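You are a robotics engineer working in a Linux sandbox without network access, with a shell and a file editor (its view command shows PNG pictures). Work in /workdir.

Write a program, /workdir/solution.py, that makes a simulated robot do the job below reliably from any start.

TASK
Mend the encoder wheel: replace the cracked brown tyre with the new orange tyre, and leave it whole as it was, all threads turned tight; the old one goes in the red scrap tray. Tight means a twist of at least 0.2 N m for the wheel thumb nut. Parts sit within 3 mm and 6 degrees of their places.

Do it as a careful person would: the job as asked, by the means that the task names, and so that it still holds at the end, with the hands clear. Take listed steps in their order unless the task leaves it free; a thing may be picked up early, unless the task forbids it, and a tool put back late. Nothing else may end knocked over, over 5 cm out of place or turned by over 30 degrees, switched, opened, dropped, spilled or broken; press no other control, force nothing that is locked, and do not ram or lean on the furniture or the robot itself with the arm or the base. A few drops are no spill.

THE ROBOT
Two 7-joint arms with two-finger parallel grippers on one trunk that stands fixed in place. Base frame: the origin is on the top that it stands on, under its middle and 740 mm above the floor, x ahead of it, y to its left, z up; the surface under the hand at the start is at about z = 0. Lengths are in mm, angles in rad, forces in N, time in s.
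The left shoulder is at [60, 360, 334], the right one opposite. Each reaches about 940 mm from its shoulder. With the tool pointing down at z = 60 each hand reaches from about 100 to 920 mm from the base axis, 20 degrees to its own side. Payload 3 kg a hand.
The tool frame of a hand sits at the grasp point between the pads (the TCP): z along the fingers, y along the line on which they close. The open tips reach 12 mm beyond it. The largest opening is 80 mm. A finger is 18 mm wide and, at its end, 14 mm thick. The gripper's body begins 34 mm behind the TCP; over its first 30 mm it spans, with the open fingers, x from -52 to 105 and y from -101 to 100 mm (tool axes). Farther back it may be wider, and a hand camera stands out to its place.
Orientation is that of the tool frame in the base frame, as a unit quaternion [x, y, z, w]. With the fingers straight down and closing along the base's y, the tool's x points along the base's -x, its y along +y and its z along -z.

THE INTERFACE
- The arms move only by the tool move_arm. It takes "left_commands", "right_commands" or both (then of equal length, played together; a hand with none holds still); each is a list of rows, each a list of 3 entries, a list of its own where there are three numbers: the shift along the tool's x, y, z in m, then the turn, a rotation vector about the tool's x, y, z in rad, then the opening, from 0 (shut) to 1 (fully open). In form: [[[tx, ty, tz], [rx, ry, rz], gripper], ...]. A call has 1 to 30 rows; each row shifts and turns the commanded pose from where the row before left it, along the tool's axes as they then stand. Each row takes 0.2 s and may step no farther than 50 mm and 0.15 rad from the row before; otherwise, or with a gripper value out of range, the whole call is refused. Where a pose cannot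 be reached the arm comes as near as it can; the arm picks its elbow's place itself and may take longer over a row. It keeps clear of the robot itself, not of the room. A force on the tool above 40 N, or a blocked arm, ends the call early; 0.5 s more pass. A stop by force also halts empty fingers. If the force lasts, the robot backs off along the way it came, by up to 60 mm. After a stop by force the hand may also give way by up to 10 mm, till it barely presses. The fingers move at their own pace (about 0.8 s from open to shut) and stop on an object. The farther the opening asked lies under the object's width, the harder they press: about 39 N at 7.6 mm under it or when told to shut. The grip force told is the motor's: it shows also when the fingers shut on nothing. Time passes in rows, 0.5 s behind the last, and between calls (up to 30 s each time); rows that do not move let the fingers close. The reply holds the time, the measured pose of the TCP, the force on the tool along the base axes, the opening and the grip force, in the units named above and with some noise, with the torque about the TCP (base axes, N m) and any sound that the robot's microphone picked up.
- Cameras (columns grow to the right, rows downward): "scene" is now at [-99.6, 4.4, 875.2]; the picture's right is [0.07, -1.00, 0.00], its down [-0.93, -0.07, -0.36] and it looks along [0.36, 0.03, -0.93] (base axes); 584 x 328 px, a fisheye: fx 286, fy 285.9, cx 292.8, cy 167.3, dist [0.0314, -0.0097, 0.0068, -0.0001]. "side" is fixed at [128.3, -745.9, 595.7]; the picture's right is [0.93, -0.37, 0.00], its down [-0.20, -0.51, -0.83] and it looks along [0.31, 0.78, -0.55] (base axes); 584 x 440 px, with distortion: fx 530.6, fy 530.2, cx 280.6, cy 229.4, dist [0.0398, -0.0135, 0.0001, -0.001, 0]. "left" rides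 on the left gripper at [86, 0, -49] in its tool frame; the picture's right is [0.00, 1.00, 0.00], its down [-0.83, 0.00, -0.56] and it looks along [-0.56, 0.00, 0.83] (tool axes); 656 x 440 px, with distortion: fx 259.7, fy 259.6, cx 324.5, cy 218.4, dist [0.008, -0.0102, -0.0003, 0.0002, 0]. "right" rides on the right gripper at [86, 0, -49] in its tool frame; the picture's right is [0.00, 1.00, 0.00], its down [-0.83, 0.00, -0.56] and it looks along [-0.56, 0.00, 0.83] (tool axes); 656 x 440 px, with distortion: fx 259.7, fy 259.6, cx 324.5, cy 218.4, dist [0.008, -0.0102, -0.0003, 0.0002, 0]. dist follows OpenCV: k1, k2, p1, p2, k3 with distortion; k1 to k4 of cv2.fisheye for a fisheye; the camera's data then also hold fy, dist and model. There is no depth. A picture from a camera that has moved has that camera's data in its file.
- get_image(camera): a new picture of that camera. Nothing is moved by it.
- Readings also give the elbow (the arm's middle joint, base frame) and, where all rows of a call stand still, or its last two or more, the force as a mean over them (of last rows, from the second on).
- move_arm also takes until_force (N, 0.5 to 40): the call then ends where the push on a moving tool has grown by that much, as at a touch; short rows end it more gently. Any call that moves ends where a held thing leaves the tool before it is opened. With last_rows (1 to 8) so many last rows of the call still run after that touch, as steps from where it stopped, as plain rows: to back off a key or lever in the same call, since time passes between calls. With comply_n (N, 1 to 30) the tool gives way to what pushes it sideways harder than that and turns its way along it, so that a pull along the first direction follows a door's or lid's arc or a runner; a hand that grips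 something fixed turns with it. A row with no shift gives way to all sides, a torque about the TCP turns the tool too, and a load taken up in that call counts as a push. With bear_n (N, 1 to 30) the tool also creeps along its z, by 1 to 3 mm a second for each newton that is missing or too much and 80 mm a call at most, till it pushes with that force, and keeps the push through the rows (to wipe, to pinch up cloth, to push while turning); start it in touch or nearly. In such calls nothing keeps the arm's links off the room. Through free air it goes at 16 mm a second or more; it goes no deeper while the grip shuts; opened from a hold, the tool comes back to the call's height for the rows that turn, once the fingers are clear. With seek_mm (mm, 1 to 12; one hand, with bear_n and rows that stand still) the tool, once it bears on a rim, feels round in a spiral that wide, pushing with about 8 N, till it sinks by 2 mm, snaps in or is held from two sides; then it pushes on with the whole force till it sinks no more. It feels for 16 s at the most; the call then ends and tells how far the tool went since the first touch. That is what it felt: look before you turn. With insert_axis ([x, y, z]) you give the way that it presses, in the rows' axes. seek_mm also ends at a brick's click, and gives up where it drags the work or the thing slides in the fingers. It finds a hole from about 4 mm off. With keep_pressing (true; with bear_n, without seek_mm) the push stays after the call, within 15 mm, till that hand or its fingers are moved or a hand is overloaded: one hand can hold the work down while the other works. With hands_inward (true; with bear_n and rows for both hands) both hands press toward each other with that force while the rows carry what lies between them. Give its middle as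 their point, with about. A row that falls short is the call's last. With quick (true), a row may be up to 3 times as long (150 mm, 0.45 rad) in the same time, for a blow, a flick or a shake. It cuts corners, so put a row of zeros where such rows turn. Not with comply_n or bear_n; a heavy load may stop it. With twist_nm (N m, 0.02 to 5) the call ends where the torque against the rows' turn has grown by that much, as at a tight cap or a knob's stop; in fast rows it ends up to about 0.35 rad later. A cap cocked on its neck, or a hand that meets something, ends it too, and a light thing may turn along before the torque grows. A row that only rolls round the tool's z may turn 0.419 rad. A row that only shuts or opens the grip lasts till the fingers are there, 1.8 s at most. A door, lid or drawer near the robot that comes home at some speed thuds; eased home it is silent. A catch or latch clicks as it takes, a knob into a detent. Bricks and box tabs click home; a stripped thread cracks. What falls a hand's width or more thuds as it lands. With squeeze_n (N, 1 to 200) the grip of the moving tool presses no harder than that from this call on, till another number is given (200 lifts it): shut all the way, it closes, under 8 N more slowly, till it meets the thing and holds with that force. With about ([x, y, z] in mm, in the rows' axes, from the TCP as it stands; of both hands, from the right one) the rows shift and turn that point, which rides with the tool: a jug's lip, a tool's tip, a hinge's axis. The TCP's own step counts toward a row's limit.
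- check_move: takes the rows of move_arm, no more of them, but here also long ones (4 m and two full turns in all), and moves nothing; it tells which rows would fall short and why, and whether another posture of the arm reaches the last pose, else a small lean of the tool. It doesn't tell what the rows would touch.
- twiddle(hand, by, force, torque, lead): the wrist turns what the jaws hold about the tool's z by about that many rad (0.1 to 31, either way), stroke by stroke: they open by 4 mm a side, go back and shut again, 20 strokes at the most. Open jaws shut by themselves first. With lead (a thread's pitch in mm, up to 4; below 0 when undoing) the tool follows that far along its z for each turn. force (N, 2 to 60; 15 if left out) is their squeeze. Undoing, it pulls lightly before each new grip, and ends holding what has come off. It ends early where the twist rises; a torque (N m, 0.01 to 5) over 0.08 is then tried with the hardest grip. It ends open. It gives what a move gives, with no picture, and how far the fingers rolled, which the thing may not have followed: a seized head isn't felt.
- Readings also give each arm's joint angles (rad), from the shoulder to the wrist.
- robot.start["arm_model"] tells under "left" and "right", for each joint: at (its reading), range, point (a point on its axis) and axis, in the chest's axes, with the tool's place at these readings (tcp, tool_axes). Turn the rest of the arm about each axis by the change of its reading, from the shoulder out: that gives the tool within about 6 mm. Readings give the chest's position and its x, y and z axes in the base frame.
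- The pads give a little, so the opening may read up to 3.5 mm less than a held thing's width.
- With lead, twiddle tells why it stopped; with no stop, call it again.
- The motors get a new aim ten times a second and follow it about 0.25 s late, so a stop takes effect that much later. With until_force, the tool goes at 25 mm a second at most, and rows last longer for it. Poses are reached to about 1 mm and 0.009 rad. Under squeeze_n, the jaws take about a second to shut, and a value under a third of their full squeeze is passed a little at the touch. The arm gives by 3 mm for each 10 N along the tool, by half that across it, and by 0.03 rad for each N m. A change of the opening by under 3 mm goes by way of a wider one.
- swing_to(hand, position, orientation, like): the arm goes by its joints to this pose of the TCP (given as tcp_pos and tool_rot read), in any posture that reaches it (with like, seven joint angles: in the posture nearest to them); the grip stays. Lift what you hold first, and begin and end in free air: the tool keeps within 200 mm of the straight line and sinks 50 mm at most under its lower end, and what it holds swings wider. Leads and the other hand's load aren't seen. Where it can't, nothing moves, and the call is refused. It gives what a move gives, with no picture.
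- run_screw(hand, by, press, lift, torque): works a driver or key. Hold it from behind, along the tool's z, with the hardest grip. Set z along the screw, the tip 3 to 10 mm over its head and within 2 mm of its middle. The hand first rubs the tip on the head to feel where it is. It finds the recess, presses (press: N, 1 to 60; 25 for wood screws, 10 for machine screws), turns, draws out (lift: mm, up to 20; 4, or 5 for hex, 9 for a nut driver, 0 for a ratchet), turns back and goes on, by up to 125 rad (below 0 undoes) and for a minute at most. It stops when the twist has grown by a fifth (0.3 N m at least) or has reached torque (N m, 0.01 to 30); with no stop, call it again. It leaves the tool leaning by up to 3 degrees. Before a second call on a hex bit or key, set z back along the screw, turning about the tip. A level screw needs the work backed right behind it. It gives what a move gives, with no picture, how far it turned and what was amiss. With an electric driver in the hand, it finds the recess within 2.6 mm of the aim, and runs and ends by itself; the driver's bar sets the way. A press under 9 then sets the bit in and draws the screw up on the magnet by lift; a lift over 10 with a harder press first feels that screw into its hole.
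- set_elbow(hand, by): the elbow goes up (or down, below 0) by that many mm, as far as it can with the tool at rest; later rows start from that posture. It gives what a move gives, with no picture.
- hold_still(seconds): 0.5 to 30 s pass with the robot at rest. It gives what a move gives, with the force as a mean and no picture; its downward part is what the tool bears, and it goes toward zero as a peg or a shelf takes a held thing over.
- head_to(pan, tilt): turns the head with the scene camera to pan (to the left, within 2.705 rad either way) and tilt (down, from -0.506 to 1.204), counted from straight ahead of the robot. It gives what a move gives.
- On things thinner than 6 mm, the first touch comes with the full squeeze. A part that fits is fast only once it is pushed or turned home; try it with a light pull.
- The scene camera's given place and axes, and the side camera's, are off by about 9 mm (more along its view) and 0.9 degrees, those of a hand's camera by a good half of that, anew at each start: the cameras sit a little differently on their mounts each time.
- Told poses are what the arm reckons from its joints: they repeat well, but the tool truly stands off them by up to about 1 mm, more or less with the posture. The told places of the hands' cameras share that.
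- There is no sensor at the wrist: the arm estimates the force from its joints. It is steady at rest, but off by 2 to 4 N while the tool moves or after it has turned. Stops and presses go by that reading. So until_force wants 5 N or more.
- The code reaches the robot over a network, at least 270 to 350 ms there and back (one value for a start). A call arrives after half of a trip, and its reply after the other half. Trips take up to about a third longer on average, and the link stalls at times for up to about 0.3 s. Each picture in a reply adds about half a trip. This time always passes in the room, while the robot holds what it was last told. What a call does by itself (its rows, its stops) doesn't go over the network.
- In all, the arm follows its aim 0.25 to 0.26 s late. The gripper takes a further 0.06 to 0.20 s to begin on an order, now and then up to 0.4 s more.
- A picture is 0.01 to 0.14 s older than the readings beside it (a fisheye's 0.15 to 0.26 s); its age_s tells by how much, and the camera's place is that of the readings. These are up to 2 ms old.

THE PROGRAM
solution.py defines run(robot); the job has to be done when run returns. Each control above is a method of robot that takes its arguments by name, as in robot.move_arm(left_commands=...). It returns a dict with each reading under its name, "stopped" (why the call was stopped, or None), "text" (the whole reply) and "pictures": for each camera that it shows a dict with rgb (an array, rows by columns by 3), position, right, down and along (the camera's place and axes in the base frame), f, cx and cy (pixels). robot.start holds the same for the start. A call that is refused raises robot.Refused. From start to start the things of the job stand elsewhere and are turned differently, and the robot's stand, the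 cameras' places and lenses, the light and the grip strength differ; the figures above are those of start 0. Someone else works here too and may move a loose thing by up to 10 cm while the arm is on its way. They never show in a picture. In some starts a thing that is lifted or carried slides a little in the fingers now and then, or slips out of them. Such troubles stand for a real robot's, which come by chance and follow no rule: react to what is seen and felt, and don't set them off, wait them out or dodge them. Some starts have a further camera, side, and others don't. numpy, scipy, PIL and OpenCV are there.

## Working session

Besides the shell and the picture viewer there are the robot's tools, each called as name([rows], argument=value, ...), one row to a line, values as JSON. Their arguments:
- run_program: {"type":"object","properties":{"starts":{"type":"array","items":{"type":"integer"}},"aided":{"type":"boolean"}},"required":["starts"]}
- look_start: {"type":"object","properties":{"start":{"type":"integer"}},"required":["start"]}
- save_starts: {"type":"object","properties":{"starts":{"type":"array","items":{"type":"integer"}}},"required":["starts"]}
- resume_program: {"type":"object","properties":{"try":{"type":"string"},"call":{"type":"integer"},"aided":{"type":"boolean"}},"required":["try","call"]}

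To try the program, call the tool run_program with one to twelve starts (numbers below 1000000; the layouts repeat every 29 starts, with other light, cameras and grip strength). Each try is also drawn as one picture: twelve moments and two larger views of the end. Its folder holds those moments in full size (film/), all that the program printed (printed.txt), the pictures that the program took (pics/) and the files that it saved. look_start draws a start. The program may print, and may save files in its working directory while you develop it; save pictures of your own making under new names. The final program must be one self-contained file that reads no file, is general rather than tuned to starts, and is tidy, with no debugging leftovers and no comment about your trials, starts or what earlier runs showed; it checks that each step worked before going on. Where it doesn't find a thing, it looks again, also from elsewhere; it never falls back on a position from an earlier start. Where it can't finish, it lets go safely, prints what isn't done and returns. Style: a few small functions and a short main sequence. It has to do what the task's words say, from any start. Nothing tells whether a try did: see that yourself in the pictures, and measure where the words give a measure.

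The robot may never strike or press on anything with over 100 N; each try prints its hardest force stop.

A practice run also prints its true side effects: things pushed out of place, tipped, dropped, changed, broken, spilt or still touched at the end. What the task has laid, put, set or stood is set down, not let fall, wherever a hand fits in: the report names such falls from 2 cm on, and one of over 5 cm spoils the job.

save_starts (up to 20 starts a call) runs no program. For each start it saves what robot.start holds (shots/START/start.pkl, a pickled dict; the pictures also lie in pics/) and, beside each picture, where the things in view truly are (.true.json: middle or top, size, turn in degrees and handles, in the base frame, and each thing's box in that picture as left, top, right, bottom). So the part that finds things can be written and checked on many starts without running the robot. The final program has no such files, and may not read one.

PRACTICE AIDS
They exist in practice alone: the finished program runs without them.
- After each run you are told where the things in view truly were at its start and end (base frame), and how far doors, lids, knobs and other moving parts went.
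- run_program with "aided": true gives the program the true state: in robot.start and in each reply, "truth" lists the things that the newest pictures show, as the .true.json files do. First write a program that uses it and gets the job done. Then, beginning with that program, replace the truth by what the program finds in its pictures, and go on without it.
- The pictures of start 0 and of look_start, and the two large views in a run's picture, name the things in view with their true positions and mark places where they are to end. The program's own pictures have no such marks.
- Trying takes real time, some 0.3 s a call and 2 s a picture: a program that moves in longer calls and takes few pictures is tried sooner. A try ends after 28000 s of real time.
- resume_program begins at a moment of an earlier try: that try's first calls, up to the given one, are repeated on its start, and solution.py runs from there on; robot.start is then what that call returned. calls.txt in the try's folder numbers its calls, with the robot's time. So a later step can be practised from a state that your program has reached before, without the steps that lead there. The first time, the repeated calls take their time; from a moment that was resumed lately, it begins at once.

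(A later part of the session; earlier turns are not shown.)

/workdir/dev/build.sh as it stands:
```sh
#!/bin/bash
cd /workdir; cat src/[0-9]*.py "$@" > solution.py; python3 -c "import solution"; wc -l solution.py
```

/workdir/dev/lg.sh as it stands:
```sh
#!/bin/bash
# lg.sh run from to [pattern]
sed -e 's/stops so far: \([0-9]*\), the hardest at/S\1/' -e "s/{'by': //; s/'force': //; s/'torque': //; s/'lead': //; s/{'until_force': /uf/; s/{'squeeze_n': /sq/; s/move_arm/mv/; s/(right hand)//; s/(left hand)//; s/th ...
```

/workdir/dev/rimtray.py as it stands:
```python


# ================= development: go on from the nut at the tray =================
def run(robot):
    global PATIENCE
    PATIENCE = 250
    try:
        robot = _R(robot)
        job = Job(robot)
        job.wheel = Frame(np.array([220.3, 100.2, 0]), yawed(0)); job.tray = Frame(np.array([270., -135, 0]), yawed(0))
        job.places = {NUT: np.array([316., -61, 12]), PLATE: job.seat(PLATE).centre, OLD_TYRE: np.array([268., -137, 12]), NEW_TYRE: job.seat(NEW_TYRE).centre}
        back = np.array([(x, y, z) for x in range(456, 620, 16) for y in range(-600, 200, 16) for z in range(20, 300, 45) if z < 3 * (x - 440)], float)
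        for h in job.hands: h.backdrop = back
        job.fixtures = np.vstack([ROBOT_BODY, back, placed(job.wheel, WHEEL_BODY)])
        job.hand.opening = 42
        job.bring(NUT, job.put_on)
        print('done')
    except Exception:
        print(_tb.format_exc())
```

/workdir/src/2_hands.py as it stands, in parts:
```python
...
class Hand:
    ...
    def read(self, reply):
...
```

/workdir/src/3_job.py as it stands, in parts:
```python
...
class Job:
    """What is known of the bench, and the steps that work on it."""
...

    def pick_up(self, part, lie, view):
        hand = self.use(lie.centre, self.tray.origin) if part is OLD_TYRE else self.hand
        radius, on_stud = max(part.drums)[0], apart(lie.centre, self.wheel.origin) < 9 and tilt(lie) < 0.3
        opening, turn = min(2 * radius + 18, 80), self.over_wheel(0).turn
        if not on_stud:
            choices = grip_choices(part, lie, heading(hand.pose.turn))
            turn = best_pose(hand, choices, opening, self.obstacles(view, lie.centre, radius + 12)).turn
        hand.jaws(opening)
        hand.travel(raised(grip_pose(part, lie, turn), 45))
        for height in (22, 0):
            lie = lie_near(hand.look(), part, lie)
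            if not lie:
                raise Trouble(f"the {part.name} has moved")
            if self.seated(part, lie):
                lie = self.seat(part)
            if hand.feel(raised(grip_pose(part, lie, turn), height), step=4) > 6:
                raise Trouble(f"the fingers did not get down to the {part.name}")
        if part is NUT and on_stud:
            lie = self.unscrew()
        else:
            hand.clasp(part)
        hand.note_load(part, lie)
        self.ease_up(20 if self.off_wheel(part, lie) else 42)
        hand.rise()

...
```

```bash
cd /workdir; dev/build.sh; W=170 dev/lg.sh $(ls runs | tail -1) 0 400 'PRINT|POSE|>>> (put_|pick)|sq200.* g [34]|leant|blocked' | head -40
```

```text
1186 solution.py
16 627 POSE vantage right [316. -61. 150.] yaw -0.00 [ 0. 0. -1.] clear 71 strain 0 cpu 0.1
19 630 >>> pick_up thumb nut
20 630 POSE pick_up right [317.87 -59.16 19.18] yaw 0.79 [-0.45 -0.46 -0.76] clear -6 strain 0 cpu 0.1
28 649 PRINT Trouble: the fingers did not get down to the thumb nut
30 651 POSE vantage right [316. -60.82 150. ] yaw 1.90 [-0. 0. -1.] clear 63 strain 0 cpu 0.1
33 655 >>> pick_up thumb nut
34 655 POSE pick_up right [320.88 -62.01 18.92] yaw 0.85 [-0.29 -0.33 -0.9 ] clear 3 strain 0 cpu 0.1
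42 679 PRINT Trouble: the fingers did not get down to the thumb nut
44 681 POSE vantage right [318.88 -63.51 150. ] yaw -2.48 [-0. -0. -1.] clear 60 strain 0 cpu 0.1
48 688 POSE vantage right [318.88 -63.51 230. ] yaw -2.48 [-0. -0. -1.] clear 73 strain 0 cpu 0.1
52 701 POSE vantage right [316.01 -61.11 150. ] yaw -2.48 [-0. -0. -1.] clear 61 strain 0 cpu 0.1
57 707 POSE vantage right [318.88 -63.51 230. ] yaw 0.66 [ 0. 0. -1.] clear 73 strain 0 cpu 0.1
62 726 POSE vantage right [314.63 -59.69 150. ] yaw 0.66 [ 0. 0. -1.] clear 63 strain 0 cpu 0.1
66 740 >>> pick_up thumb nut
67 740 POSE pick_up right [318.23 -59.64 18.92] yaw 0.65 [-0.35 -0.26 -0.9 ] clear 0 strain 0 cpu 0.1
75 762 PRINT Trouble: the fingers did not get down to the thumb nut
77 764 POSE vantage right [316.32 -61.25 150. ] yaw -0.58 [ 0. -0. -1.] clear 67 strain 0 cpu 0.1
80 768 >>> pick_up thumb nut
81 768 POSE pick_up right [317.56 -58.98 18.92] yaw 0.72 [-0.33 -0.29 -0.9 ] clear 2 strain 0 cpu 0.1
89 783 PRINT Trouble: the fingers did not get down to the thumb nut
91 784 POSE vantage right [315.76 -60.71 150. ] yaw 1.32 [ 0. 0. -1.] clear 64 strain 0 cpu 0.1
95 788 POSE vantage right [247.45 52.8 150. ] yaw 1.32 [ 0. 0. -1.] clear 26 strain 0 cpu 0.1
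99 801 POSE vantage right [263.56 242.24 150. ] yaw 1.32 [ 0. 0. -1.] clear 20 strain 0 cpu 0.1
103 816 POSE vantage right [315.76 -60.71 230. ] yaw 1.32 [ 0. 0. -1.] clear 79 strain 0 cpu 0.1
108 832 POSE vantage right [247.06 51.45 150. ] yaw 1.32 [ 0. 0. -1.] clear 26 strain 0 cpu 0.1
113 848 POSE vantage right [264.88 242.24 150. ] yaw 1.32 [ 0. 0. -1.] clear 20 strain 0 cpu 0.1
117 861 POSE vantage right [315.76 -60.71 230. ] yaw -2.61 [-0. -0. -1.] clear 78 strain 0 cpu 0.1
122 880 POSE vantage right [313.92 -62.3 150. ] yaw -2.61 [-0. -0. -1.] clear 57 strain 0 cpu 0.1
138 933 POSE vantage right [310. -68. 150.] yaw 1.32 [ 0. 0. -1.] clear 70 strain 0 cpu 0.1
143 941 >>> pick_up thumb nut
144 941 POSE pick_up right [318.26 -59.49 18.92] yaw 0.80 [-0.3 -0.31 -0.9 ] clear 2 strain 0 cpu 0.1
152 965 PRINT Trouble: the fingers did not get down to the thumb nut
152 965 PRINT Traceback (most recent call last):
```

```bash
cd /workdir; python3 - <<'EOF'
def sub(f,a,b):
    s=open(f).read(); assert s.count(a)==1,(f,a,s.count(a)); open(f,'w').write(s.replace(a,b))
f='src/3_job.py'
sub(f,'min(2 * radius + 18, 80), self','min(2 * radius + 18 + 16 * (self.troubles // 2 % 3), 80), self')
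sub(f,'''    def pick_up(self, part, lie, view):
''','''    def pick_up(self, part, lie, view):
        """Grip and lift a part. After troubles the jaws open wider, to pass what may stand close to it."""
''')
sub('dev/rimtray.py','PATIENCE = 250','PATIENCE = 230')
EOF
dev/build.sh dev/debug.py dev/rimtray.py
```

```text
1278 solution.py
```

resume_program(try="060_start93765", call=320)

```text
start 93765: the program ran to its end; ended at 728 s after 72 calls; force stops 0; side effects: none; picture: runs/062_start93765/film.png
truly, at the start (base frame, mm): new orange tyre middle [307.0, 384.0, 8.0], turned -11.0 degrees; blue side plate middle [220.0, 100.0, 91.0], turned -90.0 degrees; wheel thumb nut middle [220.0, 100.0, 105.0], turned -90.0 degrees; cracked brown tyre middle [220.0, 100.0, 76.0], turned -90.0 degrees; scrap top [270.0, -135.0, 4.0], turned -90.0 degrees; leaflet middle [521.0, 19.0, 133.0], turned -92.0 degrees; red scrap tray middle [270.0, -135.0, 14.0], turned -90.0 degrees; smooth black tyre middle [335.0, 300.0, 8.0], turned -90.0 degrees
truly, at the end (base frame, mm): new orange tyre middle [220.0, 100.0, 76.0], turned -87.0 degrees; blue side plate middle [219.0, 100.0, 91.0], turned 164.0 degrees; wheel thumb nut middle [220.0, 100.0, 113.0], turned -96.0 degrees; cracked brown tyre middle [261.0, -138.0, 12.0], turned -86.0 degrees; scrap top [263.0, -139.0, 4.0], turned -88.0 degrees; smooth black tyre middle [335.0, 300.0, 8.0], turned -90.0 degrees; red scrap tray middle [263.0, -139.0, 14.0], turned -88.0 degrees; leaflet middle [521.0, 19.0, 133.0], turned -92.0 degrees
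31 Trouble: the thumb nut is held aslant
72 done
```

```bash
cd /workdir; dev/build.sh; W=170 dev/lg.sh $(ls runs | tail -1) 0 400 'PRINT|POSE (pick|set)|>>> (put_|pick)|sq200.* g [34]|leant|blocked' | head -30
```

```text
1187 solution.py
19 630 >>> pick_up thumb nut
20 630 POSE pick_up right [317.99 -59.62 19.18] yaw 0.78 [-0.46 -0.45 -0.76] clear -6 strain 0 cpu 0.1
29 652 mv r 1 sq200} [318.2, -59.8, 18.9] yaw 0.79 [-0.46 -0.46] w 26.0 g 46.2 F [-0.8, -0.6, 0.1] Tz 0.08 j [ 1. 0.6 -0.1 2.2 0.1 1.1 -0. ]
31 658 PRINT Trouble: the thumb nut is held aslant
31 658 >>> put_aside
36 662 POSE set_down right [323.82 212.2 12.17] yaw -2.09 [-0.24 -0.42 -0.88] clear 28 strain 0 cpu 0.1
51 691 >>> pick_up thumb nut
52 691 POSE pick_up right [323.84 210.57 17.59] yaw 1.63 [-0. 0. -1.] clear 13 strain 0 cpu 0.1
61 708 mv r 1 sq200} [323.5, 213, 14] yaw 1.64 [ 0. -0.] w 26.0 g 46.0 F [-0.1, -0.2, 0] Tz 0.08 j [ 1.1 0.8 0.1 1.9 -0.1 0.5 -0.4]
63 713 >>> put_on
72 728 PRINT done
```

```bash
cd /workdir; cat > dev/wide.py <<'EOF'
_pu = Job.pick_up
def _pu2(self, *a):
    self.troubles = max(self.troubles, 2); return _pu(self, *a)
Job.pick_up = _pu2
EOF
sed -i 's/PATIENCE = 230/PATIENCE = 130/' dev/rimtray.py; dev/build.sh dev/debug.py dev/rimtray.py dev/wide.py
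```

```text
1282 solution.py
```

resume_program(try="060_start93765", call=320)

```text
start 93765: the program ran to its end; ended at 745 s after 83 calls; force stops 0; side effects: none; picture: runs/063_start93765/film.png
truly, at the start (base frame, mm): new orange tyre middle [307.0, 384.0, 8.0], turned -11.0 degrees; blue side plate middle [220.0, 100.0, 91.0], turned -90.0 degrees; wheel thumb nut middle [220.0, 100.0, 105.0], turned -90.0 degrees; cracked brown tyre middle [220.0, 100.0, 76.0], turned -90.0 degrees; scrap top [270.0, -135.0, 4.0], turned -90.0 degrees; leaflet middle [521.0, 19.0, 133.0], turned -92.0 degrees; red scrap tray middle [270.0, -135.0, 14.0], turned -90.0 degrees; smooth black tyre middle [335.0, 300.0, 8.0], turned -90.0 degrees
truly, at the end (base frame, mm): new orange tyre middle [220.0, 100.0, 76.0], turned -87.0 degrees; blue side plate middle [219.0, 100.0, 91.0], turned 164.0 degrees; wheel thumb nut middle [220.0, 100.0, 113.0], turned 179.0 degrees; cracked brown tyre middle [261.0, -136.0, 12.0], turned -85.0 degrees; scrap top [263.0, -136.0, 4.0], turned -88.0 degrees; smooth black tyre middle [335.0, 300.0, 8.0], turned -90.0 degrees; red scrap tray middle [263.0, -136.0, 14.0], turned -88.0 degrees; leaflet middle [531.0, 19.0, 133.0], turned -91.0 degrees
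31 Trouble: the thumb nut is held aslant
42 Trouble: something is in the way of the thumb nut
83 done
```

```bash
cd /workdir; dev/build.sh; cp solution.py dev/final_064.py; W=170 dev/lg.sh $(ls runs | tail -1) 0 400 'PRINT|POSE (pick|set)|sq200|leant|blocked' | head -24; awk 'length>120' solution.py | wc -l; diff dev/final_060.py solution.py
```

```text
1187 solution.py
20 630 POSE pick_up right [317.98 -59.43 19.18] yaw 0.79 [-0.46 -0.46 -0.76] clear -6 strain 0 cpu 0.1
21 634 mv r 1 sq200} [316.7, -59.8, 150.1] yaw -0.00 [-0. 0.] w 60.1 g 0.1 F [-0.2, -0.3, 0.7] Tz -0.15 j [ 0.9 -0.1 -0. 2.7 -0. 0.5 0.9]
29 647 mv r 1 sq200} [318.3, -58.8, 19.8] yaw 0.79 [-0.46 -0.46] w 25.4 g 46.2 F [-0.8, 1, 0.2] Tz 0.03 j [ 1. 0.6 -0.1 2.2 0.1 1.1 -0. ]
31 653 PRINT Trouble: the thumb nut is held aslant
36 657 POSE set_down right [319.31 -7.7 13.03] yaw -3.14 [-0.48 -0. -0.88] clear 7 strain 0 cpu 0.0
42 672 PRINT Trouble: something is in the way of the thumb nut
48 682 POSE set_down right [319.31 -7.7 13.03] yaw -3.14 [-0.48 -0. -0.88] clear 1 strain 0 cpu 0.0
56 700 mv r 1 sq200} [320.2, -8, 22.9] yaw 3.14 [-0.48 0. ] w 35.3 g 0.1 F [-1.1, 1.4, 0] Tz 0.12 j [ 0.8 0.5 0. 2.3 0.5 0.8 -2.8]
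63 709 POSE pick_up right [321.55 -9.39 16.43] yaw 1.84 [-0. 0. -1.] clear 22 strain 0 cpu 0.1
64 713 mv r 1 sq200} [314.4, -7.3, 149.9] yaw 1.32 [-0. -0.] w 76.9 g 0.1 F [0.1, -0.2, -0.7] Tz -0.06 j [ 0.8 0. 0.1 2.6 -0. 0.5 -0.4]
72 725 mv r 1 sq200} [323.1, -8, 14] yaw 1.84 [-0.01 -0. ] w 26.0 g 45.7 F [-0.4, 0.4, 1.4] Tz -0.04 j [ 0.9 0.4 0. 2.5 -0. 0.2 -0.9]
82 744 mv r 1 sq200} [220.5, 100.1, 121.2] yaw -0.01 [0. 0.] w 36.0 g 0.0 F [1.1, 0.8, -0.1] Tz -0.06 j [ 1.1 0.2 0.1 2.4 -0. 0.5 1.3]
83 745 PRINT done
0
412c412
<         if lie.axis @ axes[0] > 0.9 or view.surrounds("mat", part, lie) > 0.75:
---
>         if lie.axis @ axes[0] > 0.9 or sum(view.surrounds(colour, part, lie) for colour in ("mat", "red")) > 0.75:
418c418
<     """How the part lies near a guess; the guess stands if only its colour shows there. None if it is gone."""
---
>     """How the part lies near a guess, which stands if a weak fit or the colour bears it out. None if it is gone."""
423c423,424
<     return guess if view.shows(part.colour, face).mean() > 0.7 else None
---
>     agrees = quality > 0.5 * part.least and np.linalg.norm(lie.centre - guess.centre) < 5
>     return guess if agrees or view.shows(part.colour, face).mean() > 0.7 else None
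426,427c427,428
< def doubt(view, part, lie):
<     """What speaks against a fit: more grey round the nut, a plain old tyre or a mottled new one."""
---
> def doubt(view, part, lie, bolts):
>     """What speaks against a fit: a nut amid more grey or where a bolt is, a plain old tyre or a mottled new one."""
429c430
<         return max(view.surrounds(part.colour, part, lie) - 0.2, 0)
---
>         return max(view.surrounds(part.colour, part, lie) - 0.2, float(apart(bolts, lie.centre).min() < 13))
436c437
< def lie_among(view, part, places):
---
> def lie_among(view, part, places, bolts):
442c443
<         quality -= doubt(view, part, lie)
---
>         quality -= doubt(view, part, lie, bolts)
509a511
>         self.clock = reply["clock"]
771a774
> PATIENCE = 1400.0
921c924,925
<             lie = lie_among(view, part, sorted(places, key=lambda other: np.linalg.norm(other - place)))
---
>             places.sort(key=lambda other: np.linalg.norm(other - place))
>             lie = lie_among(view, part, places, placed(self.wheel, BOLTS))
957a962
>         """Grip and lift a part. After troubles the jaws open wider, to pass what may stand close to it."""
960c965
<         opening, turn = min(2 * radius + 18, 80), self.over_wheel(0).turn
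---
>         opening, turn = min(2 * radius + 18 + 16 * (self.troubles // 2 % 3), 80), self.over_wheel(0).turn
1136c1141
<         self.troubles = 0
---
>         self.troubles, deadline = 0, self.hand.clock + PATIENCE
1154a1160,1161
>                 if self.hand.clock > deadline:
>                     break
```

```bash
cd /workdir && cmp solution.py dev/final_064.py && echo same && wc -l solution.py && python -c "import ast;ast.parse(open('solution.py').read())" && grep -n "open(\|imwrite\|pickle\|truth" solution.py
```

```text
same
1187 solution.py
897:    def in_the_open(self, places):
907:            places = self.in_the_open(seen - self.scene_error for seen in spot(view))
923:            places = [self.seat(part, 8).centre, place, *self.in_the_open(sightings(view, part))[:5]]
1164:                    self.places[part] = below if self.in_the_open([below]) else self.seat(part).centre
```

run_program(starts=[522183,727845,215777,971104,431835,824173,119859,785920,297602,85803,499757,370112])

```text
start 522183: the program ran to its end; ended at 1093 s after 563 calls; force stops 0; side effects: none; picture: runs/064_start522183/film.png
truly, at the start (base frame, mm): new orange tyre middle [225.0, 119.0, 8.0], turned -40.0 degrees; blue side plate middle [270.0, -50.0, 91.0], turned -90.0 degrees; wheel thumb nut middle [270.0, -50.0, 105.0], turned -90.0 degrees; cracked brown tyre middle [270.0, -50.0, 76.0], turned -90.0 degrees; scrap top [320.0, -285.0, 4.0], turned -90.0 degrees; smooth black tyre middle [385.0, 150.0, 8.0], turned -90.0 degrees; leaflet middle [559.0, -130.0, 133.0], turned -93.0 degrees; red scrap tray middle [320.0, -285.0, 14.0], turned -90.0 degrees; core tube middle [365.0, -565.0, 26.0], turned -90.0 degrees
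truly, at the end (base frame, mm): new orange tyre middle [270.0, -51.0, 76.0], turned -42.0 degrees; blue side plate middle [270.0, -50.0, 91.0], turned -92.0 degrees; wheel thumb nut middle [270.0, -50.0, 105.0], turned -88.0 degrees; cracked brown tyre middle [317.0, -286.0, 12.0], turned -90.0 degrees; scrap top [320.0, -285.0, 4.0], turned -90.0 degrees
Trouble: the thumb nut slipped out of the fingers
Trouble: the thumb nut is held aslant
The wheel has its new tyre, the nut is tight, and the old tyre is in the tray.

start 727845: the program ran to its end; ended at 784 s after 427 calls; force stops 0; side effects: none; picture: runs/064_start727845/film.png
truly, at the start (base frame, mm): new orange tyre middle [68.0, 198.0, 8.0], turned 93.0 degrees; blue side plate middle [220.0, 100.0, 91.0], turned -90.0 degrees; wheel thumb nut middle [220.0, 100.0, 105.0], turned -90.0 degrees; cracked brown tyre middle [220.0, 100.0, 76.0], turned -90.0 degrees; scrap top [270.0, -135.0, 4.0], turned -90.0 degrees; leaflet middle [489.0, 208.0, 133.0], turned -91.0 degrees; smooth black tyre middle [335.0, 300.0, 8.0], turned -90.0 degrees; red scrap tray middle [270.0, -135.0, 14.0], turned -90.0 degrees
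truly, at the end (base frame, mm): new orange tyre middle [220.0, 100.0, 76.0], turned -63.0 degrees; blue side plate middle [220.0, 100.0, 91.0], turned -45.0 degrees; wheel thumb nut middle [220.0, 100.0, 105.0], turned -137.0 degrees; cracked brown tyre middle [269.0, -135.0, 12.0], turned -89.0 degrees; scrap top [270.0, -135.0, 4.0], turned -90.0 degrees
Trouble: the new tyre has moved
Trouble: the side plate slipped out of the fingers
The wheel has its new tyre, the nut is tight, and the old tyre is in the tray.

start 215777: the program ran to its end; ended at 893 s after 500 calls; force stops 0; side effects: none; picture: runs/064_start215777/film.png
truly, at the start (base frame, mm): new orange tyre middle [135.0, 250.0, 8.0], turned -122.0 degrees; blue side plate middle [270.0, -50.0, 91.0], turned -90.0 degrees; wheel thumb nut middle [270.0, -50.0, 105.0], turned -90.0 degrees; cracked brown tyre middle [270.0, -50.0, 76.0], turned -90.0 degrees; scrap top [320.0, -285.0, 4.0], turned -90.0 degrees; leaflet middle [573.0, 21.0, 133.0], turned -93.0 degrees; red scrap tray middle [320.0, -285.0, 14.0], turned -90.0 degrees; smooth black tyre middle [385.0, 150.0, 8.0], turned -90.0 degrees; core tube middle [365.0, -565.0, 26.0], turned -90.0 degrees
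truly, at the end (base frame, mm): new orange tyre middle [270.0, -50.0, 76.0], turned 120.0 degrees; blue side plate middle [270.0, -50.0, 91.0], turned -107.0 degrees; wheel thumb nut middle [270.0, -50.0, 105.0], turned 11.0 degrees; cracked brown tyre middle [319.0, -286.0, 12.0], turned -90.0 degrees; scrap top [320.0, -285.0, 4.0], turned -90.0 degrees
Trouble: the fingers did not get down to the new tyre
Trouble: the new tyre is held aslant
The wheel has its new tyre, the nut is tight, and the old tyre is in the tray.

start 971104: the program ran to its end; ended at 682 s after 395 calls; force stops 0; side effects: none; picture: runs/064_start971104/film.png
truly, at the start (base frame, mm): new orange tyre middle [188.0, -20.0, 8.0], turned 154.0 degrees; blue side plate middle [270.0, 0.0, 91.0], turned -90.0 degrees; wheel thumb nut middle [270.0, 0.0, 105.0], turned -90.0 degrees; cracked brown tyre middle [270.0, 0.0, 76.0], turned -90.0 degrees; scrap top [320.0, -235.0, 4.0], turned -90.0 degrees; leaflet middle [576.0, 88.0, 133.0], turned -91.0 degrees; core tube middle [365.0, -515.0, 26.0], turned -90.0 degrees; red scrap tray middle [320.0, -235.0, 14.0], turned -90.0 degrees; core tube middle [361.0, -575.0, 26.0], turned -90.0 degrees; needle holder middle [295.0, -555.0, 14.0], turned -90.0 degrees; core tube middle [365.0, -635.0, 26.0], turned -90.0 degrees; smooth black tyre middle [385.0, 200.0, 8.0], turned -90.0 degrees
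truly, at the end (base frame, mm): new orange tyre middle [271.0, 0.0, 76.0], turned 137.0 degrees; blue side plate middle [270.0, 1.0, 91.0], turned -33.0 degrees; wheel thumb nut middle [270.0, 0.0, 105.0], turned 30.0 degrees; cracked brown tyre middle [319.0, -235.0, 12.0], turned -90.0 degrees; scrap top [320.0, -235.0, 4.0], turned -90.0 degrees
The wheel has its new tyre, the nut is tight, and the old tyre is in the tray.

start 431835: the program ran to its end; ended at 736 s after 417 calls; force stops 0; side effects: none; picture: runs/064_start431835/film.png
truly, at the start (base frame, mm): new orange tyre middle [200.0, -40.0, 8.0], turned 88.0 degrees; blue side plate middle [270.0, 50.0, 91.0], turned -90.0 degrees; wheel thumb nut middle [270.0, 50.0, 105.0], turned -90.0 degrees; cracked brown tyre middle [270.0, 50.0, 76.0], turned -90.0 degrees; scrap top [320.0, -185.0, 4.0], turned -90.0 degrees; leaflet middle [583.0, 60.0, 133.0], turned -89.0 degrees; core tube middle [365.0, -465.0, 26.0], turned -90.0 degrees; smooth black tyre middle [385.0, 250.0, 8.0], turned -90.0 degrees; plunger needle middle [295.0, -460.0, 29.0], turned -90.0 degrees; red scrap tray middle [320.0, -185.0, 14.0], turned -90.0 degrees; core tube middle [361.0, -525.0, 26.0], turned -90.0 degrees; plunger needle middle [295.0, -505.0, 29.0], turned -90.0 degrees; core tube middle [365.0, -585.0, 26.0], turned -90.0 degrees; needle holder middle [295.0, -505.0, 14.0], turned -90.0 degrees; plunger needle middle [295.0, -550.0, 29.0], turned -90.0 degrees
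truly, at the end (base frame, mm): new orange tyre middle [270.0, 50.0, 76.0], turned 72.0 degrees; blue side plate middle [270.0, 50.0, 91.0], turned 117.0 degrees; wheel thumb nut middle [270.0, 50.0, 105.0], turned 20.0 degrees; cracked brown tyre middle [319.0, -185.0, 12.0], turned -74.0 degrees; scrap top [320.0, -185.0, 4.0], turned -90.0 degrees
Trouble: the thumb nut slipped out of the fingers
The wheel has its new tyre, the nut is tight, and the old tyre is in the tray.

start 824173: the program ran to its end; ended at 749 s after 407 calls; force stops 0; side effects: none; picture: runs/064_start824173/film.png
truly, at the start (base frame, mm): new orange tyre middle [117.0, 114.0, 8.0], turned 58.0 degrees; blue side plate middle [270.0, 50.0, 91.0], turned -90.0 degrees; wheel thumb nut middle [270.0, 50.0, 105.0], turned -90.0 degrees; cracked brown tyre middle [270.0, 50.0, 76.0], turned -90.0 degrees; scrap top [320.0, -185.0, 4.0], turned -90.0 degrees; leaflet middle [505.0, -12.0, 133.0], turned -90.0 degrees; smooth black tyre middle [385.0, 250.0, 8.0], turned -90.0 degrees; red scrap tray middle [320.0, -185.0, 14.0], turned -90.0 degrees; core tube middle [365.0, -465.0, 26.0], turned -90.0 degrees
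truly, at the end (base frame, mm): new orange tyre middle [270.0, 50.0, 76.0], turned -1.0 degrees; blue side plate middle [270.0, 50.0, 91.0], turned -68.0 degrees; wheel thumb nut middle [270.0, 50.0, 105.0], turned -38.0 degrees; cracked brown tyre middle [319.0, -185.0, 12.0], turned -90.0 degrees; scrap top [320.0, -185.0, 4.0], turned -90.0 degrees
Trouble: the new tyre slipped out of the fingers
The wheel has its new tyre, the nut is tight, and the old tyre is in the tray.

start 119859: the program ran to its end; ended at 792 s after 419 calls; force stops 0; side effects: none; picture: runs/064_start119859/film.png
truly, at the start (base frame, mm): new orange tyre middle [336.0, 208.0, 8.0], turned 110.0 degrees; blue side plate middle [220.0, 150.0, 91.0], turned -90.0 degrees; wheel thumb nut middle [220.0, 150.0, 105.0], turned -90.0 degrees; cracked brown tyre middle [220.0, 150.0, 76.0], turned -90.0 degrees; scrap top [270.0, -85.0, 4.0], turned -90.0 degrees; leaflet middle [520.0, 253.0, 133.0], turned -88.0 degrees; smooth black tyre middle [335.0, 350.0, 8.0], turned -90.0 degrees; red scrap tray middle [270.0, -85.0, 14.0], turned -90.0 degrees
truly, at the end (base frame, mm): new orange tyre middle [221.0, 150.0, 76.0], turned -117.0 degrees; blue side plate middle [220.0, 150.0, 91.0], turned -19.0 degrees; wheel thumb nut middle [220.0, 150.0, 105.0], turned 156.0 degrees; cracked brown tyre middle [269.0, -85.0, 12.0], turned -90.0 degrees; scrap top [270.0, -85.0, 4.0], turned -90.0 degrees
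The wheel has its new tyre, the nut is tight, and the old tyre is in the tray.

start 785920: the program ran to its end; ended at 827 s after 439 calls; force stops 0; side effects: none; picture: runs/064_start785920/film.png
truly, at the start (base frame, mm): new orange tyre middle [149.0, 135.0, 8.0], turned 106.0 degrees; blue side plate middle [270.0, 0.0, 91.0], turned -90.0 degrees; wheel thumb nut middle [270.0, 0.0, 105.0], turned -90.0 degrees; cracked brown tyre middle [270.0, 0.0, 76.0], turned -90.0 degrees; scrap top [320.0, -235.0, 4.0], turned -90.0 degrees; leaflet middle [561.0, -14.0, 133.0], turned -96.0 degrees; smooth black tyre middle [385.0, 200.0, 8.0], turned -90.0 degrees
truly, at the end (base frame, mm): new orange tyre middle [270.0, 0.0, 76.0], turned 105.0 degrees; blue side plate middle [269.0, 0.0, 91.0], turned -69.0 degrees; wheel thumb nut middle [270.0, 0.0, 105.0], turned -60.0 degrees; cracked brown tyre middle [318.0, -236.0, 12.0], turned -90.0 degrees; scrap top [321.0, -236.0, 4.0], turned -90.0 degrees
Trouble: the thumb nut slipped out of the fingers
The wheel has its new tyre, the nut is tight, and the old tyre is in the tray.

start 297602: the program ran to its end; ended at 864 s after 475 calls; force stops 0; side effects: none; picture: runs/064_start297602/film.png
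truly, at the start (base frame, mm): new orange tyre middle [159.0, 204.0, 8.0], turned 177.0 degrees; blue side plate middle [270.0, -50.0, 91.0], turned -90.0 degrees; wheel thumb nut middle [270.0, -50.0, 105.0], turned -90.0 degrees; cracked brown tyre middle [270.0, -50.0, 76.0], turned -90.0 degrees; scrap top [320.0, -285.0, 4.0], turned -90.0 degrees; leaflet middle [576.0, 23.0, 133.0], turned -91.0 degrees; smooth black tyre middle [385.0, 150.0, 8.0], turned -90.0 degrees; red scrap tray middle [320.0, -285.0, 14.0], turned -90.0 degrees
truly, at the end (base frame, mm): new orange tyre middle [270.0, -50.0, 76.0], turned 83.0 degrees; blue side plate middle [270.0, -50.0, 91.0], turned -91.0 degrees; wheel thumb nut middle [270.0, -50.0, 105.0], turned -176.0 degrees; cracked brown tyre middle [318.0, -285.0, 12.0], turned -90.0 degrees; scrap top [320.0, -286.0, 4.0], turned -90.0 degrees
Trouble: the new tyre is held aslant
The wheel has its new tyre, the nut is tight, and the old tyre is in the tray.

start 85803: the program ran to its end; ended at 776 s after 428 calls; force stops 0; side effects: none; picture: runs/064_start85803/film.png
truly, at the start (base frame, mm): new orange tyre middle [218.0, 201.0, 8.0], turned 46.0 degrees; blue side plate middle [270.0, 50.0, 91.0], turned -90.0 degrees; wheel thumb nut middle [270.0, 50.0, 105.0], turned -90.0 degrees; cracked brown tyre middle [270.0, 50.0, 76.0], turned -90.0 degrees; scrap top [320.0, -185.0, 4.0], turned -90.0 degrees; leaflet middle [534.0, 15.0, 133.0], turned -91.0 degrees; red scrap tray middle [320.0, -185.0, 14.0], turned -90.0 degrees; smooth black tyre middle [385.0, 250.0, 8.0], turned -90.0 degrees
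truly, at the end (base frame, mm): new orange tyre middle [270.0, 50.0, 76.0], turned -16.0 degrees; blue side plate middle [269.0, 50.0, 91.0], turned -78.0 degrees; wheel thumb nut middle [270.0, 50.0, 105.0], turned -53.0 degrees; cracked brown tyre middle [320.0, -186.0, 12.0], turned -89.0 degrees; scrap top [320.0, -185.0, 4.0], turned -90.0 degrees
Trouble: the thumb nut has moved
The wheel has its new tyre, the nut is tight, and the old tyre is in the tray.

start 499757: the program ran to its end; ended at 843 s after 468 calls; force stops 0; side effects: none; picture: runs/064_start499757/film.png
truly, at the start (base frame, mm): new orange tyre middle [249.0, 198.0, 8.0], turned 84.0 degrees; blue side plate middle [270.0, -50.0, 91.0], turned -90.0 degrees; wheel thumb nut middle [270.0, -50.0, 105.0], turned -90.0 degrees; cracked brown tyre middle [270.0, -50.0, 76.0], turned -90.0 degrees; scrap top [320.0, -285.0, 4.0], turned -90.0 degrees; leaflet middle [532.0, -114.0, 133.0], turned -84.0 degrees; red scrap tray middle [320.0, -285.0, 14.0], turned -90.0 degrees; smooth black tyre middle [385.0, 150.0, 8.0], turned -90.0 degrees; core tube middle [365.0, -565.0, 26.0], turned -90.0 degrees; plunger needle middle [295.0, -560.0, 29.0], turned -90.0 degrees; core tube middle [361.0, -625.0, 26.0], turned -90.0 degrees; plunger needle middle [295.0, -605.0, 29.0], turned -90.0 degrees
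truly, at the end (base frame, mm): new orange tyre middle [270.0, -50.0, 76.0], turned -23.0 degrees; blue side plate middle [270.0, -50.0, 91.0], turned 103.0 degrees; wheel thumb nut middle [270.0, -50.0, 105.0], turned -54.0 degrees; cracked brown tyre middle [319.0, -284.0, 12.0], turned -82.0 degrees; scrap top [320.0, -285.0, 4.0], turned -90.0 degrees
Trouble: the new tyre has moved
Trouble: the side plate slipped out of the fingers
The wheel has its new tyre, the nut is tight, and the old tyre is in the tray.

start 370112: the program ran to its end; ended at 824 s after 440 calls; force stops 0; side effects: none; picture: runs/064_start370112/film.png
truly, at the start (base frame, mm): new orange tyre middle [178.0, 125.0, 8.0], turned -176.0 degrees; blue side plate middle [270.0, 0.0, 91.0], turned -90.0 degrees; wheel thumb nut middle [270.0, 0.0, 105.0], turned -90.0 degrees; cracked brown tyre middle [270.0, 0.0, 76.0], turned -90.0 degrees; scrap top [320.0, -235.0, 4.0], turned -90.0 degrees; leaflet middle [539.0, -88.0, 133.0], turned -101.0 degrees; smooth black tyre middle [385.0, 200.0, 8.0], turned -90.0 degrees; core tube middle [365.0, -515.0, 26.0], turned -90.0 degrees; plunger needle middle [295.0, -510.0, 29.0], turned -90.0 degrees; core tube middle [361.0, -575.0, 26.0], turned -90.0 degrees; red scrap tray middle [320.0, -235.0, 14.0], turned -90.0 degrees
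truly, at the end (base frame, mm): new orange tyre middle [270.0, 0.0, 76.0], turned -162.0 degrees; blue side plate middle [270.0, 0.0, 91.0], turned -62.0 degrees; wheel thumb nut middle [270.0, 0.0, 105.0], turned 148.0 degrees; cracked brown tyre middle [320.0, -235.0, 12.0], turned -90.0 degrees; scrap top [320.0, -235.0, 4.0], turned -90.0 degrees
The wheel has its new tyre, the nut is tight, and the old tyre is in the tray.
```

View /workdir/runs/064_start522183/film.png

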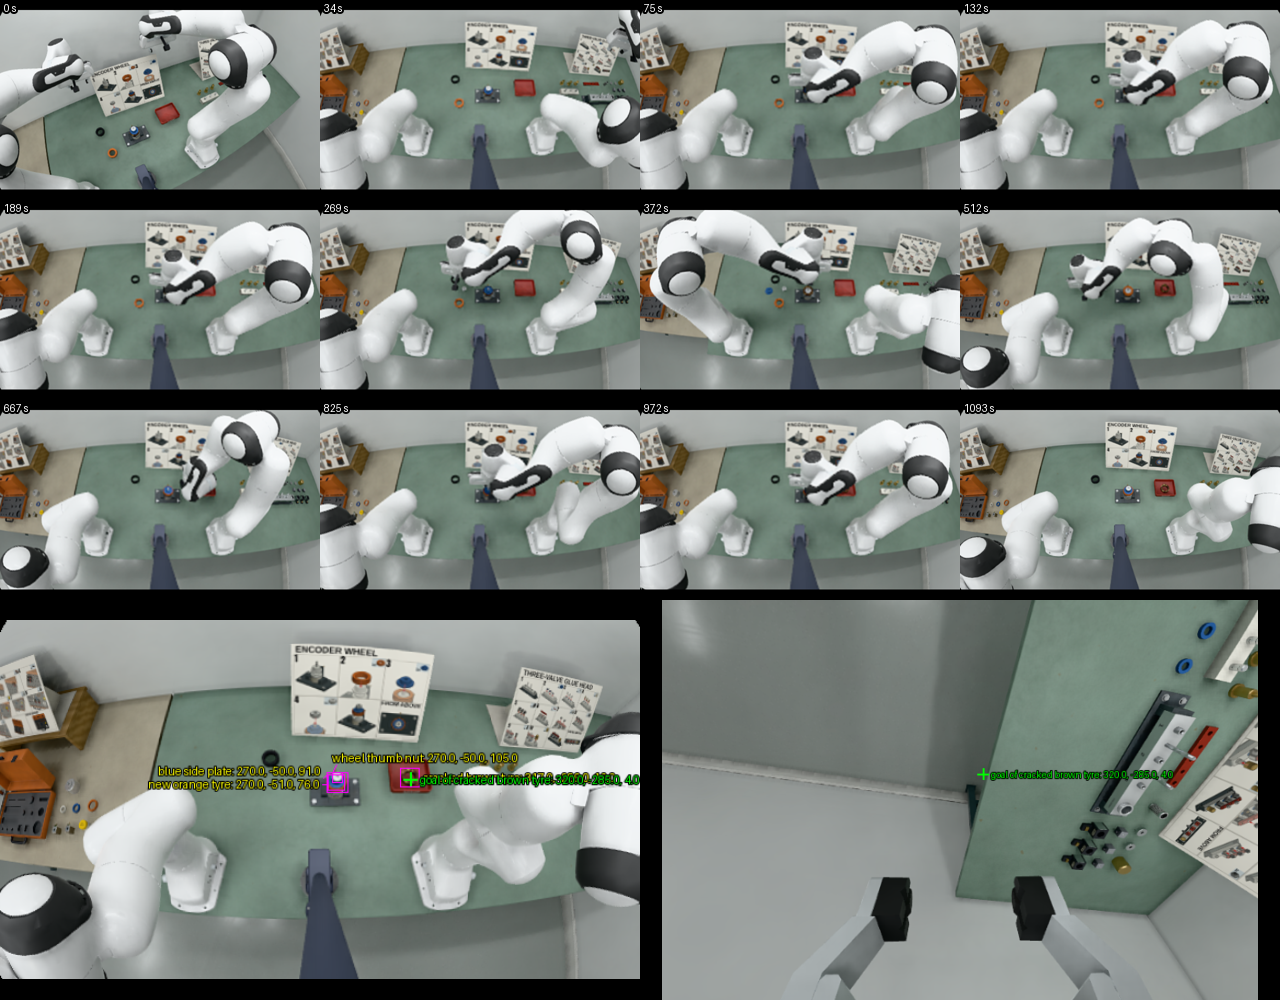

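```bash
cd /workdir && cmp solution.py dev/final_064.py && echo same; ls runs/064_start522183 | head -20; for d in runs/064_start*; do echo "== $d"; cat $d/printed.txt | cut -c1-200; grep -ci "thud" $d/calls.txt; done; tail -25 runs/064_start522183/calls.txt | cut -c1-260; grep -n "def tighten" -A48 solution.py
```

```text
same
calls.txt
film
film.png
pics
printed.txt
solution.py
== runs/064_start119859
The wheel has its new tyre, the nut is tight, and the old tyre is in the tray.
0
== runs/064_start215777
Trouble: the fingers did not get down to the new tyre
Trouble: the new tyre is held aslant
The wheel has its new tyre, the nut is tight, and the old tyre is in the tray.
0
== runs/064_start297602
Trouble: the new tyre is held aslant
The wheel has its new tyre, the nut is tight, and the old tyre is in the tray.
0
== runs/064_start370112
The wheel has its new tyre, the nut is tight, and the old tyre is in the tray.
0
== runs/064_start431835
Trouble: the thumb nut slipped out of the fingers
The wheel has its new tyre, the nut is tight, and the old tyre is in the tray.
0
== runs/064_start499757
Trouble: the new tyre has moved
Trouble: the side plate slipped out of the fingers
The wheel has its new tyre, the nut is tight, and the old tyre is in the tray.
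0
== runs/064_start522183
Trouble: the thumb nut slipped out of the fingers
Trouble: the thumb nut is held aslant
The wheel has its new tyre, the nut is tight, and the old tyre is in the tray.
0
== runs/064_start727845
Trouble: the new tyre has moved
Trouble: the side plate slipped out of the fingers
The wheel has its new tyre, the nut is tight, and the old tyre is in the tray.
0
== runs/064_start785920
Trouble: the thumb nut slipped out of the fingers
The wheel has its new tyre, the nut is tight, and the old tyre is in the tray.
0
== runs/064_start824173
Trouble: the new tyre slipped out of the fingers
The wheel has its new tyre, the nut is tight, and the old tyre is in the tray.
0
== runs/064_start85803
Trouble: the thumb nut has moved
The wheel has its new tyre, the nut is tight, and the old tyre is in the tray.
0
== runs/064_start971104
The wheel has its new tyre, the nut is tight, and the old tyre is in the tray.
0
539 1038.6 s move_arm
540 1039.0 s check_move
541 1039.5 s check_move
542 1043.1 s move_arm
543 1049.4 s move_arm
544 1050.6 s move_arm
545 1054.4 s move_arm
546 1058.1 s move_arm
547 1059.2 s move_arm
548 1062.0 s swing_to
549 1062.4 s check_move
550 1062.8 s check_move
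551 1067.2 s move_arm
552 1070.6 s move_arm
553 1071.7 s move_arm
554 1072.2 s get_image
555 1073.4 s check_move
556 1073.8 s get_image
557 1074.5 s check_move
558 1074.8 s check_move
559 1078.5 s move_arm
560 1085.4 s move_arm
561 1087.7 s move_arm
562 1088.8 s move_arm
563 1092.6 s move_arm
1088:    def tighten(self):
1089-        """Turn the nut till the hardest grip slips round it; then test that it bears more than the twist asked."""
1090-        for twist in (TWIST_LIMIT, 1.5 * TIGHT):
1091-            gap = self.wind_back(1)
1092-            self.hand.clasp(NUT)
1093-            stopped = self.hand.roll(STROKE / 2, 0.12, twist_nm=twist)
1094-        return gap < NEAR_SEAT and "torque" in (stopped or "")
1095-
1096-    def screw_on(self):
1097-        self.put_on()
1098-        self.run_down()
1099-        if not any(self.tighten() for _ in range(4)):
1100-            raise Trouble("the thumb nut does not come tight")
1101-
1102-    # ------------------------------------------------------------ bringing a part to its place
1103-
1104-    def off_wheel(self, part, lie):
1105-        return lie.centre[2] < 45
1106-
1107-    def in_tray(self, part, lie):
1108-        if not self.off_wheel(part, lie):
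1109-            return False
1110-        self.locate_tray()
1111-        inside = np.abs(self.tray.turn.inv().apply(lie.centre - self.tray.origin))[:2] < TRAY_SIZE[:2] / 2 - 22
1112-        return inside.all() and tilt(lie) < 0.35
1113-
1114-    def seated(self, part, lie):
1115-        return np.linalg.norm(lie.centre - self.seat(part).centre) < 4.5 and tilt(lie) < np.radians(6)
1116-
1117-    def free_hands(self):
1118-        """Put down whatever is still held, open the fingers and draw them back."""
1119-        for hand in self.hands:
1120-            if not hand.load and hand.opening < 40:
1121-                hand.jaws(max(hand.width + 14, 42))
1122-        if any(hand.load for hand in self.hands):
1123-            self.put_aside()
1124-        self.hand.rise()
1125-
1126-    def give_up(self):
1127-        """Put down what is held, on a free spot or else right below the hand."""
1128-        with suppress(Trouble, self.robot.Refused):
1129-            self.free_hands()
1130-        for hand in self.hands:
1131-            with suppress(Trouble, self.robot.Refused):
1132-                if hand.load:
1133-                    hand.feel(at_height(hand.pose, 10), step=3)
1134-                    hand.let_go()
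1135-
1136-    def bring(self, part, put, arrived=None):
```

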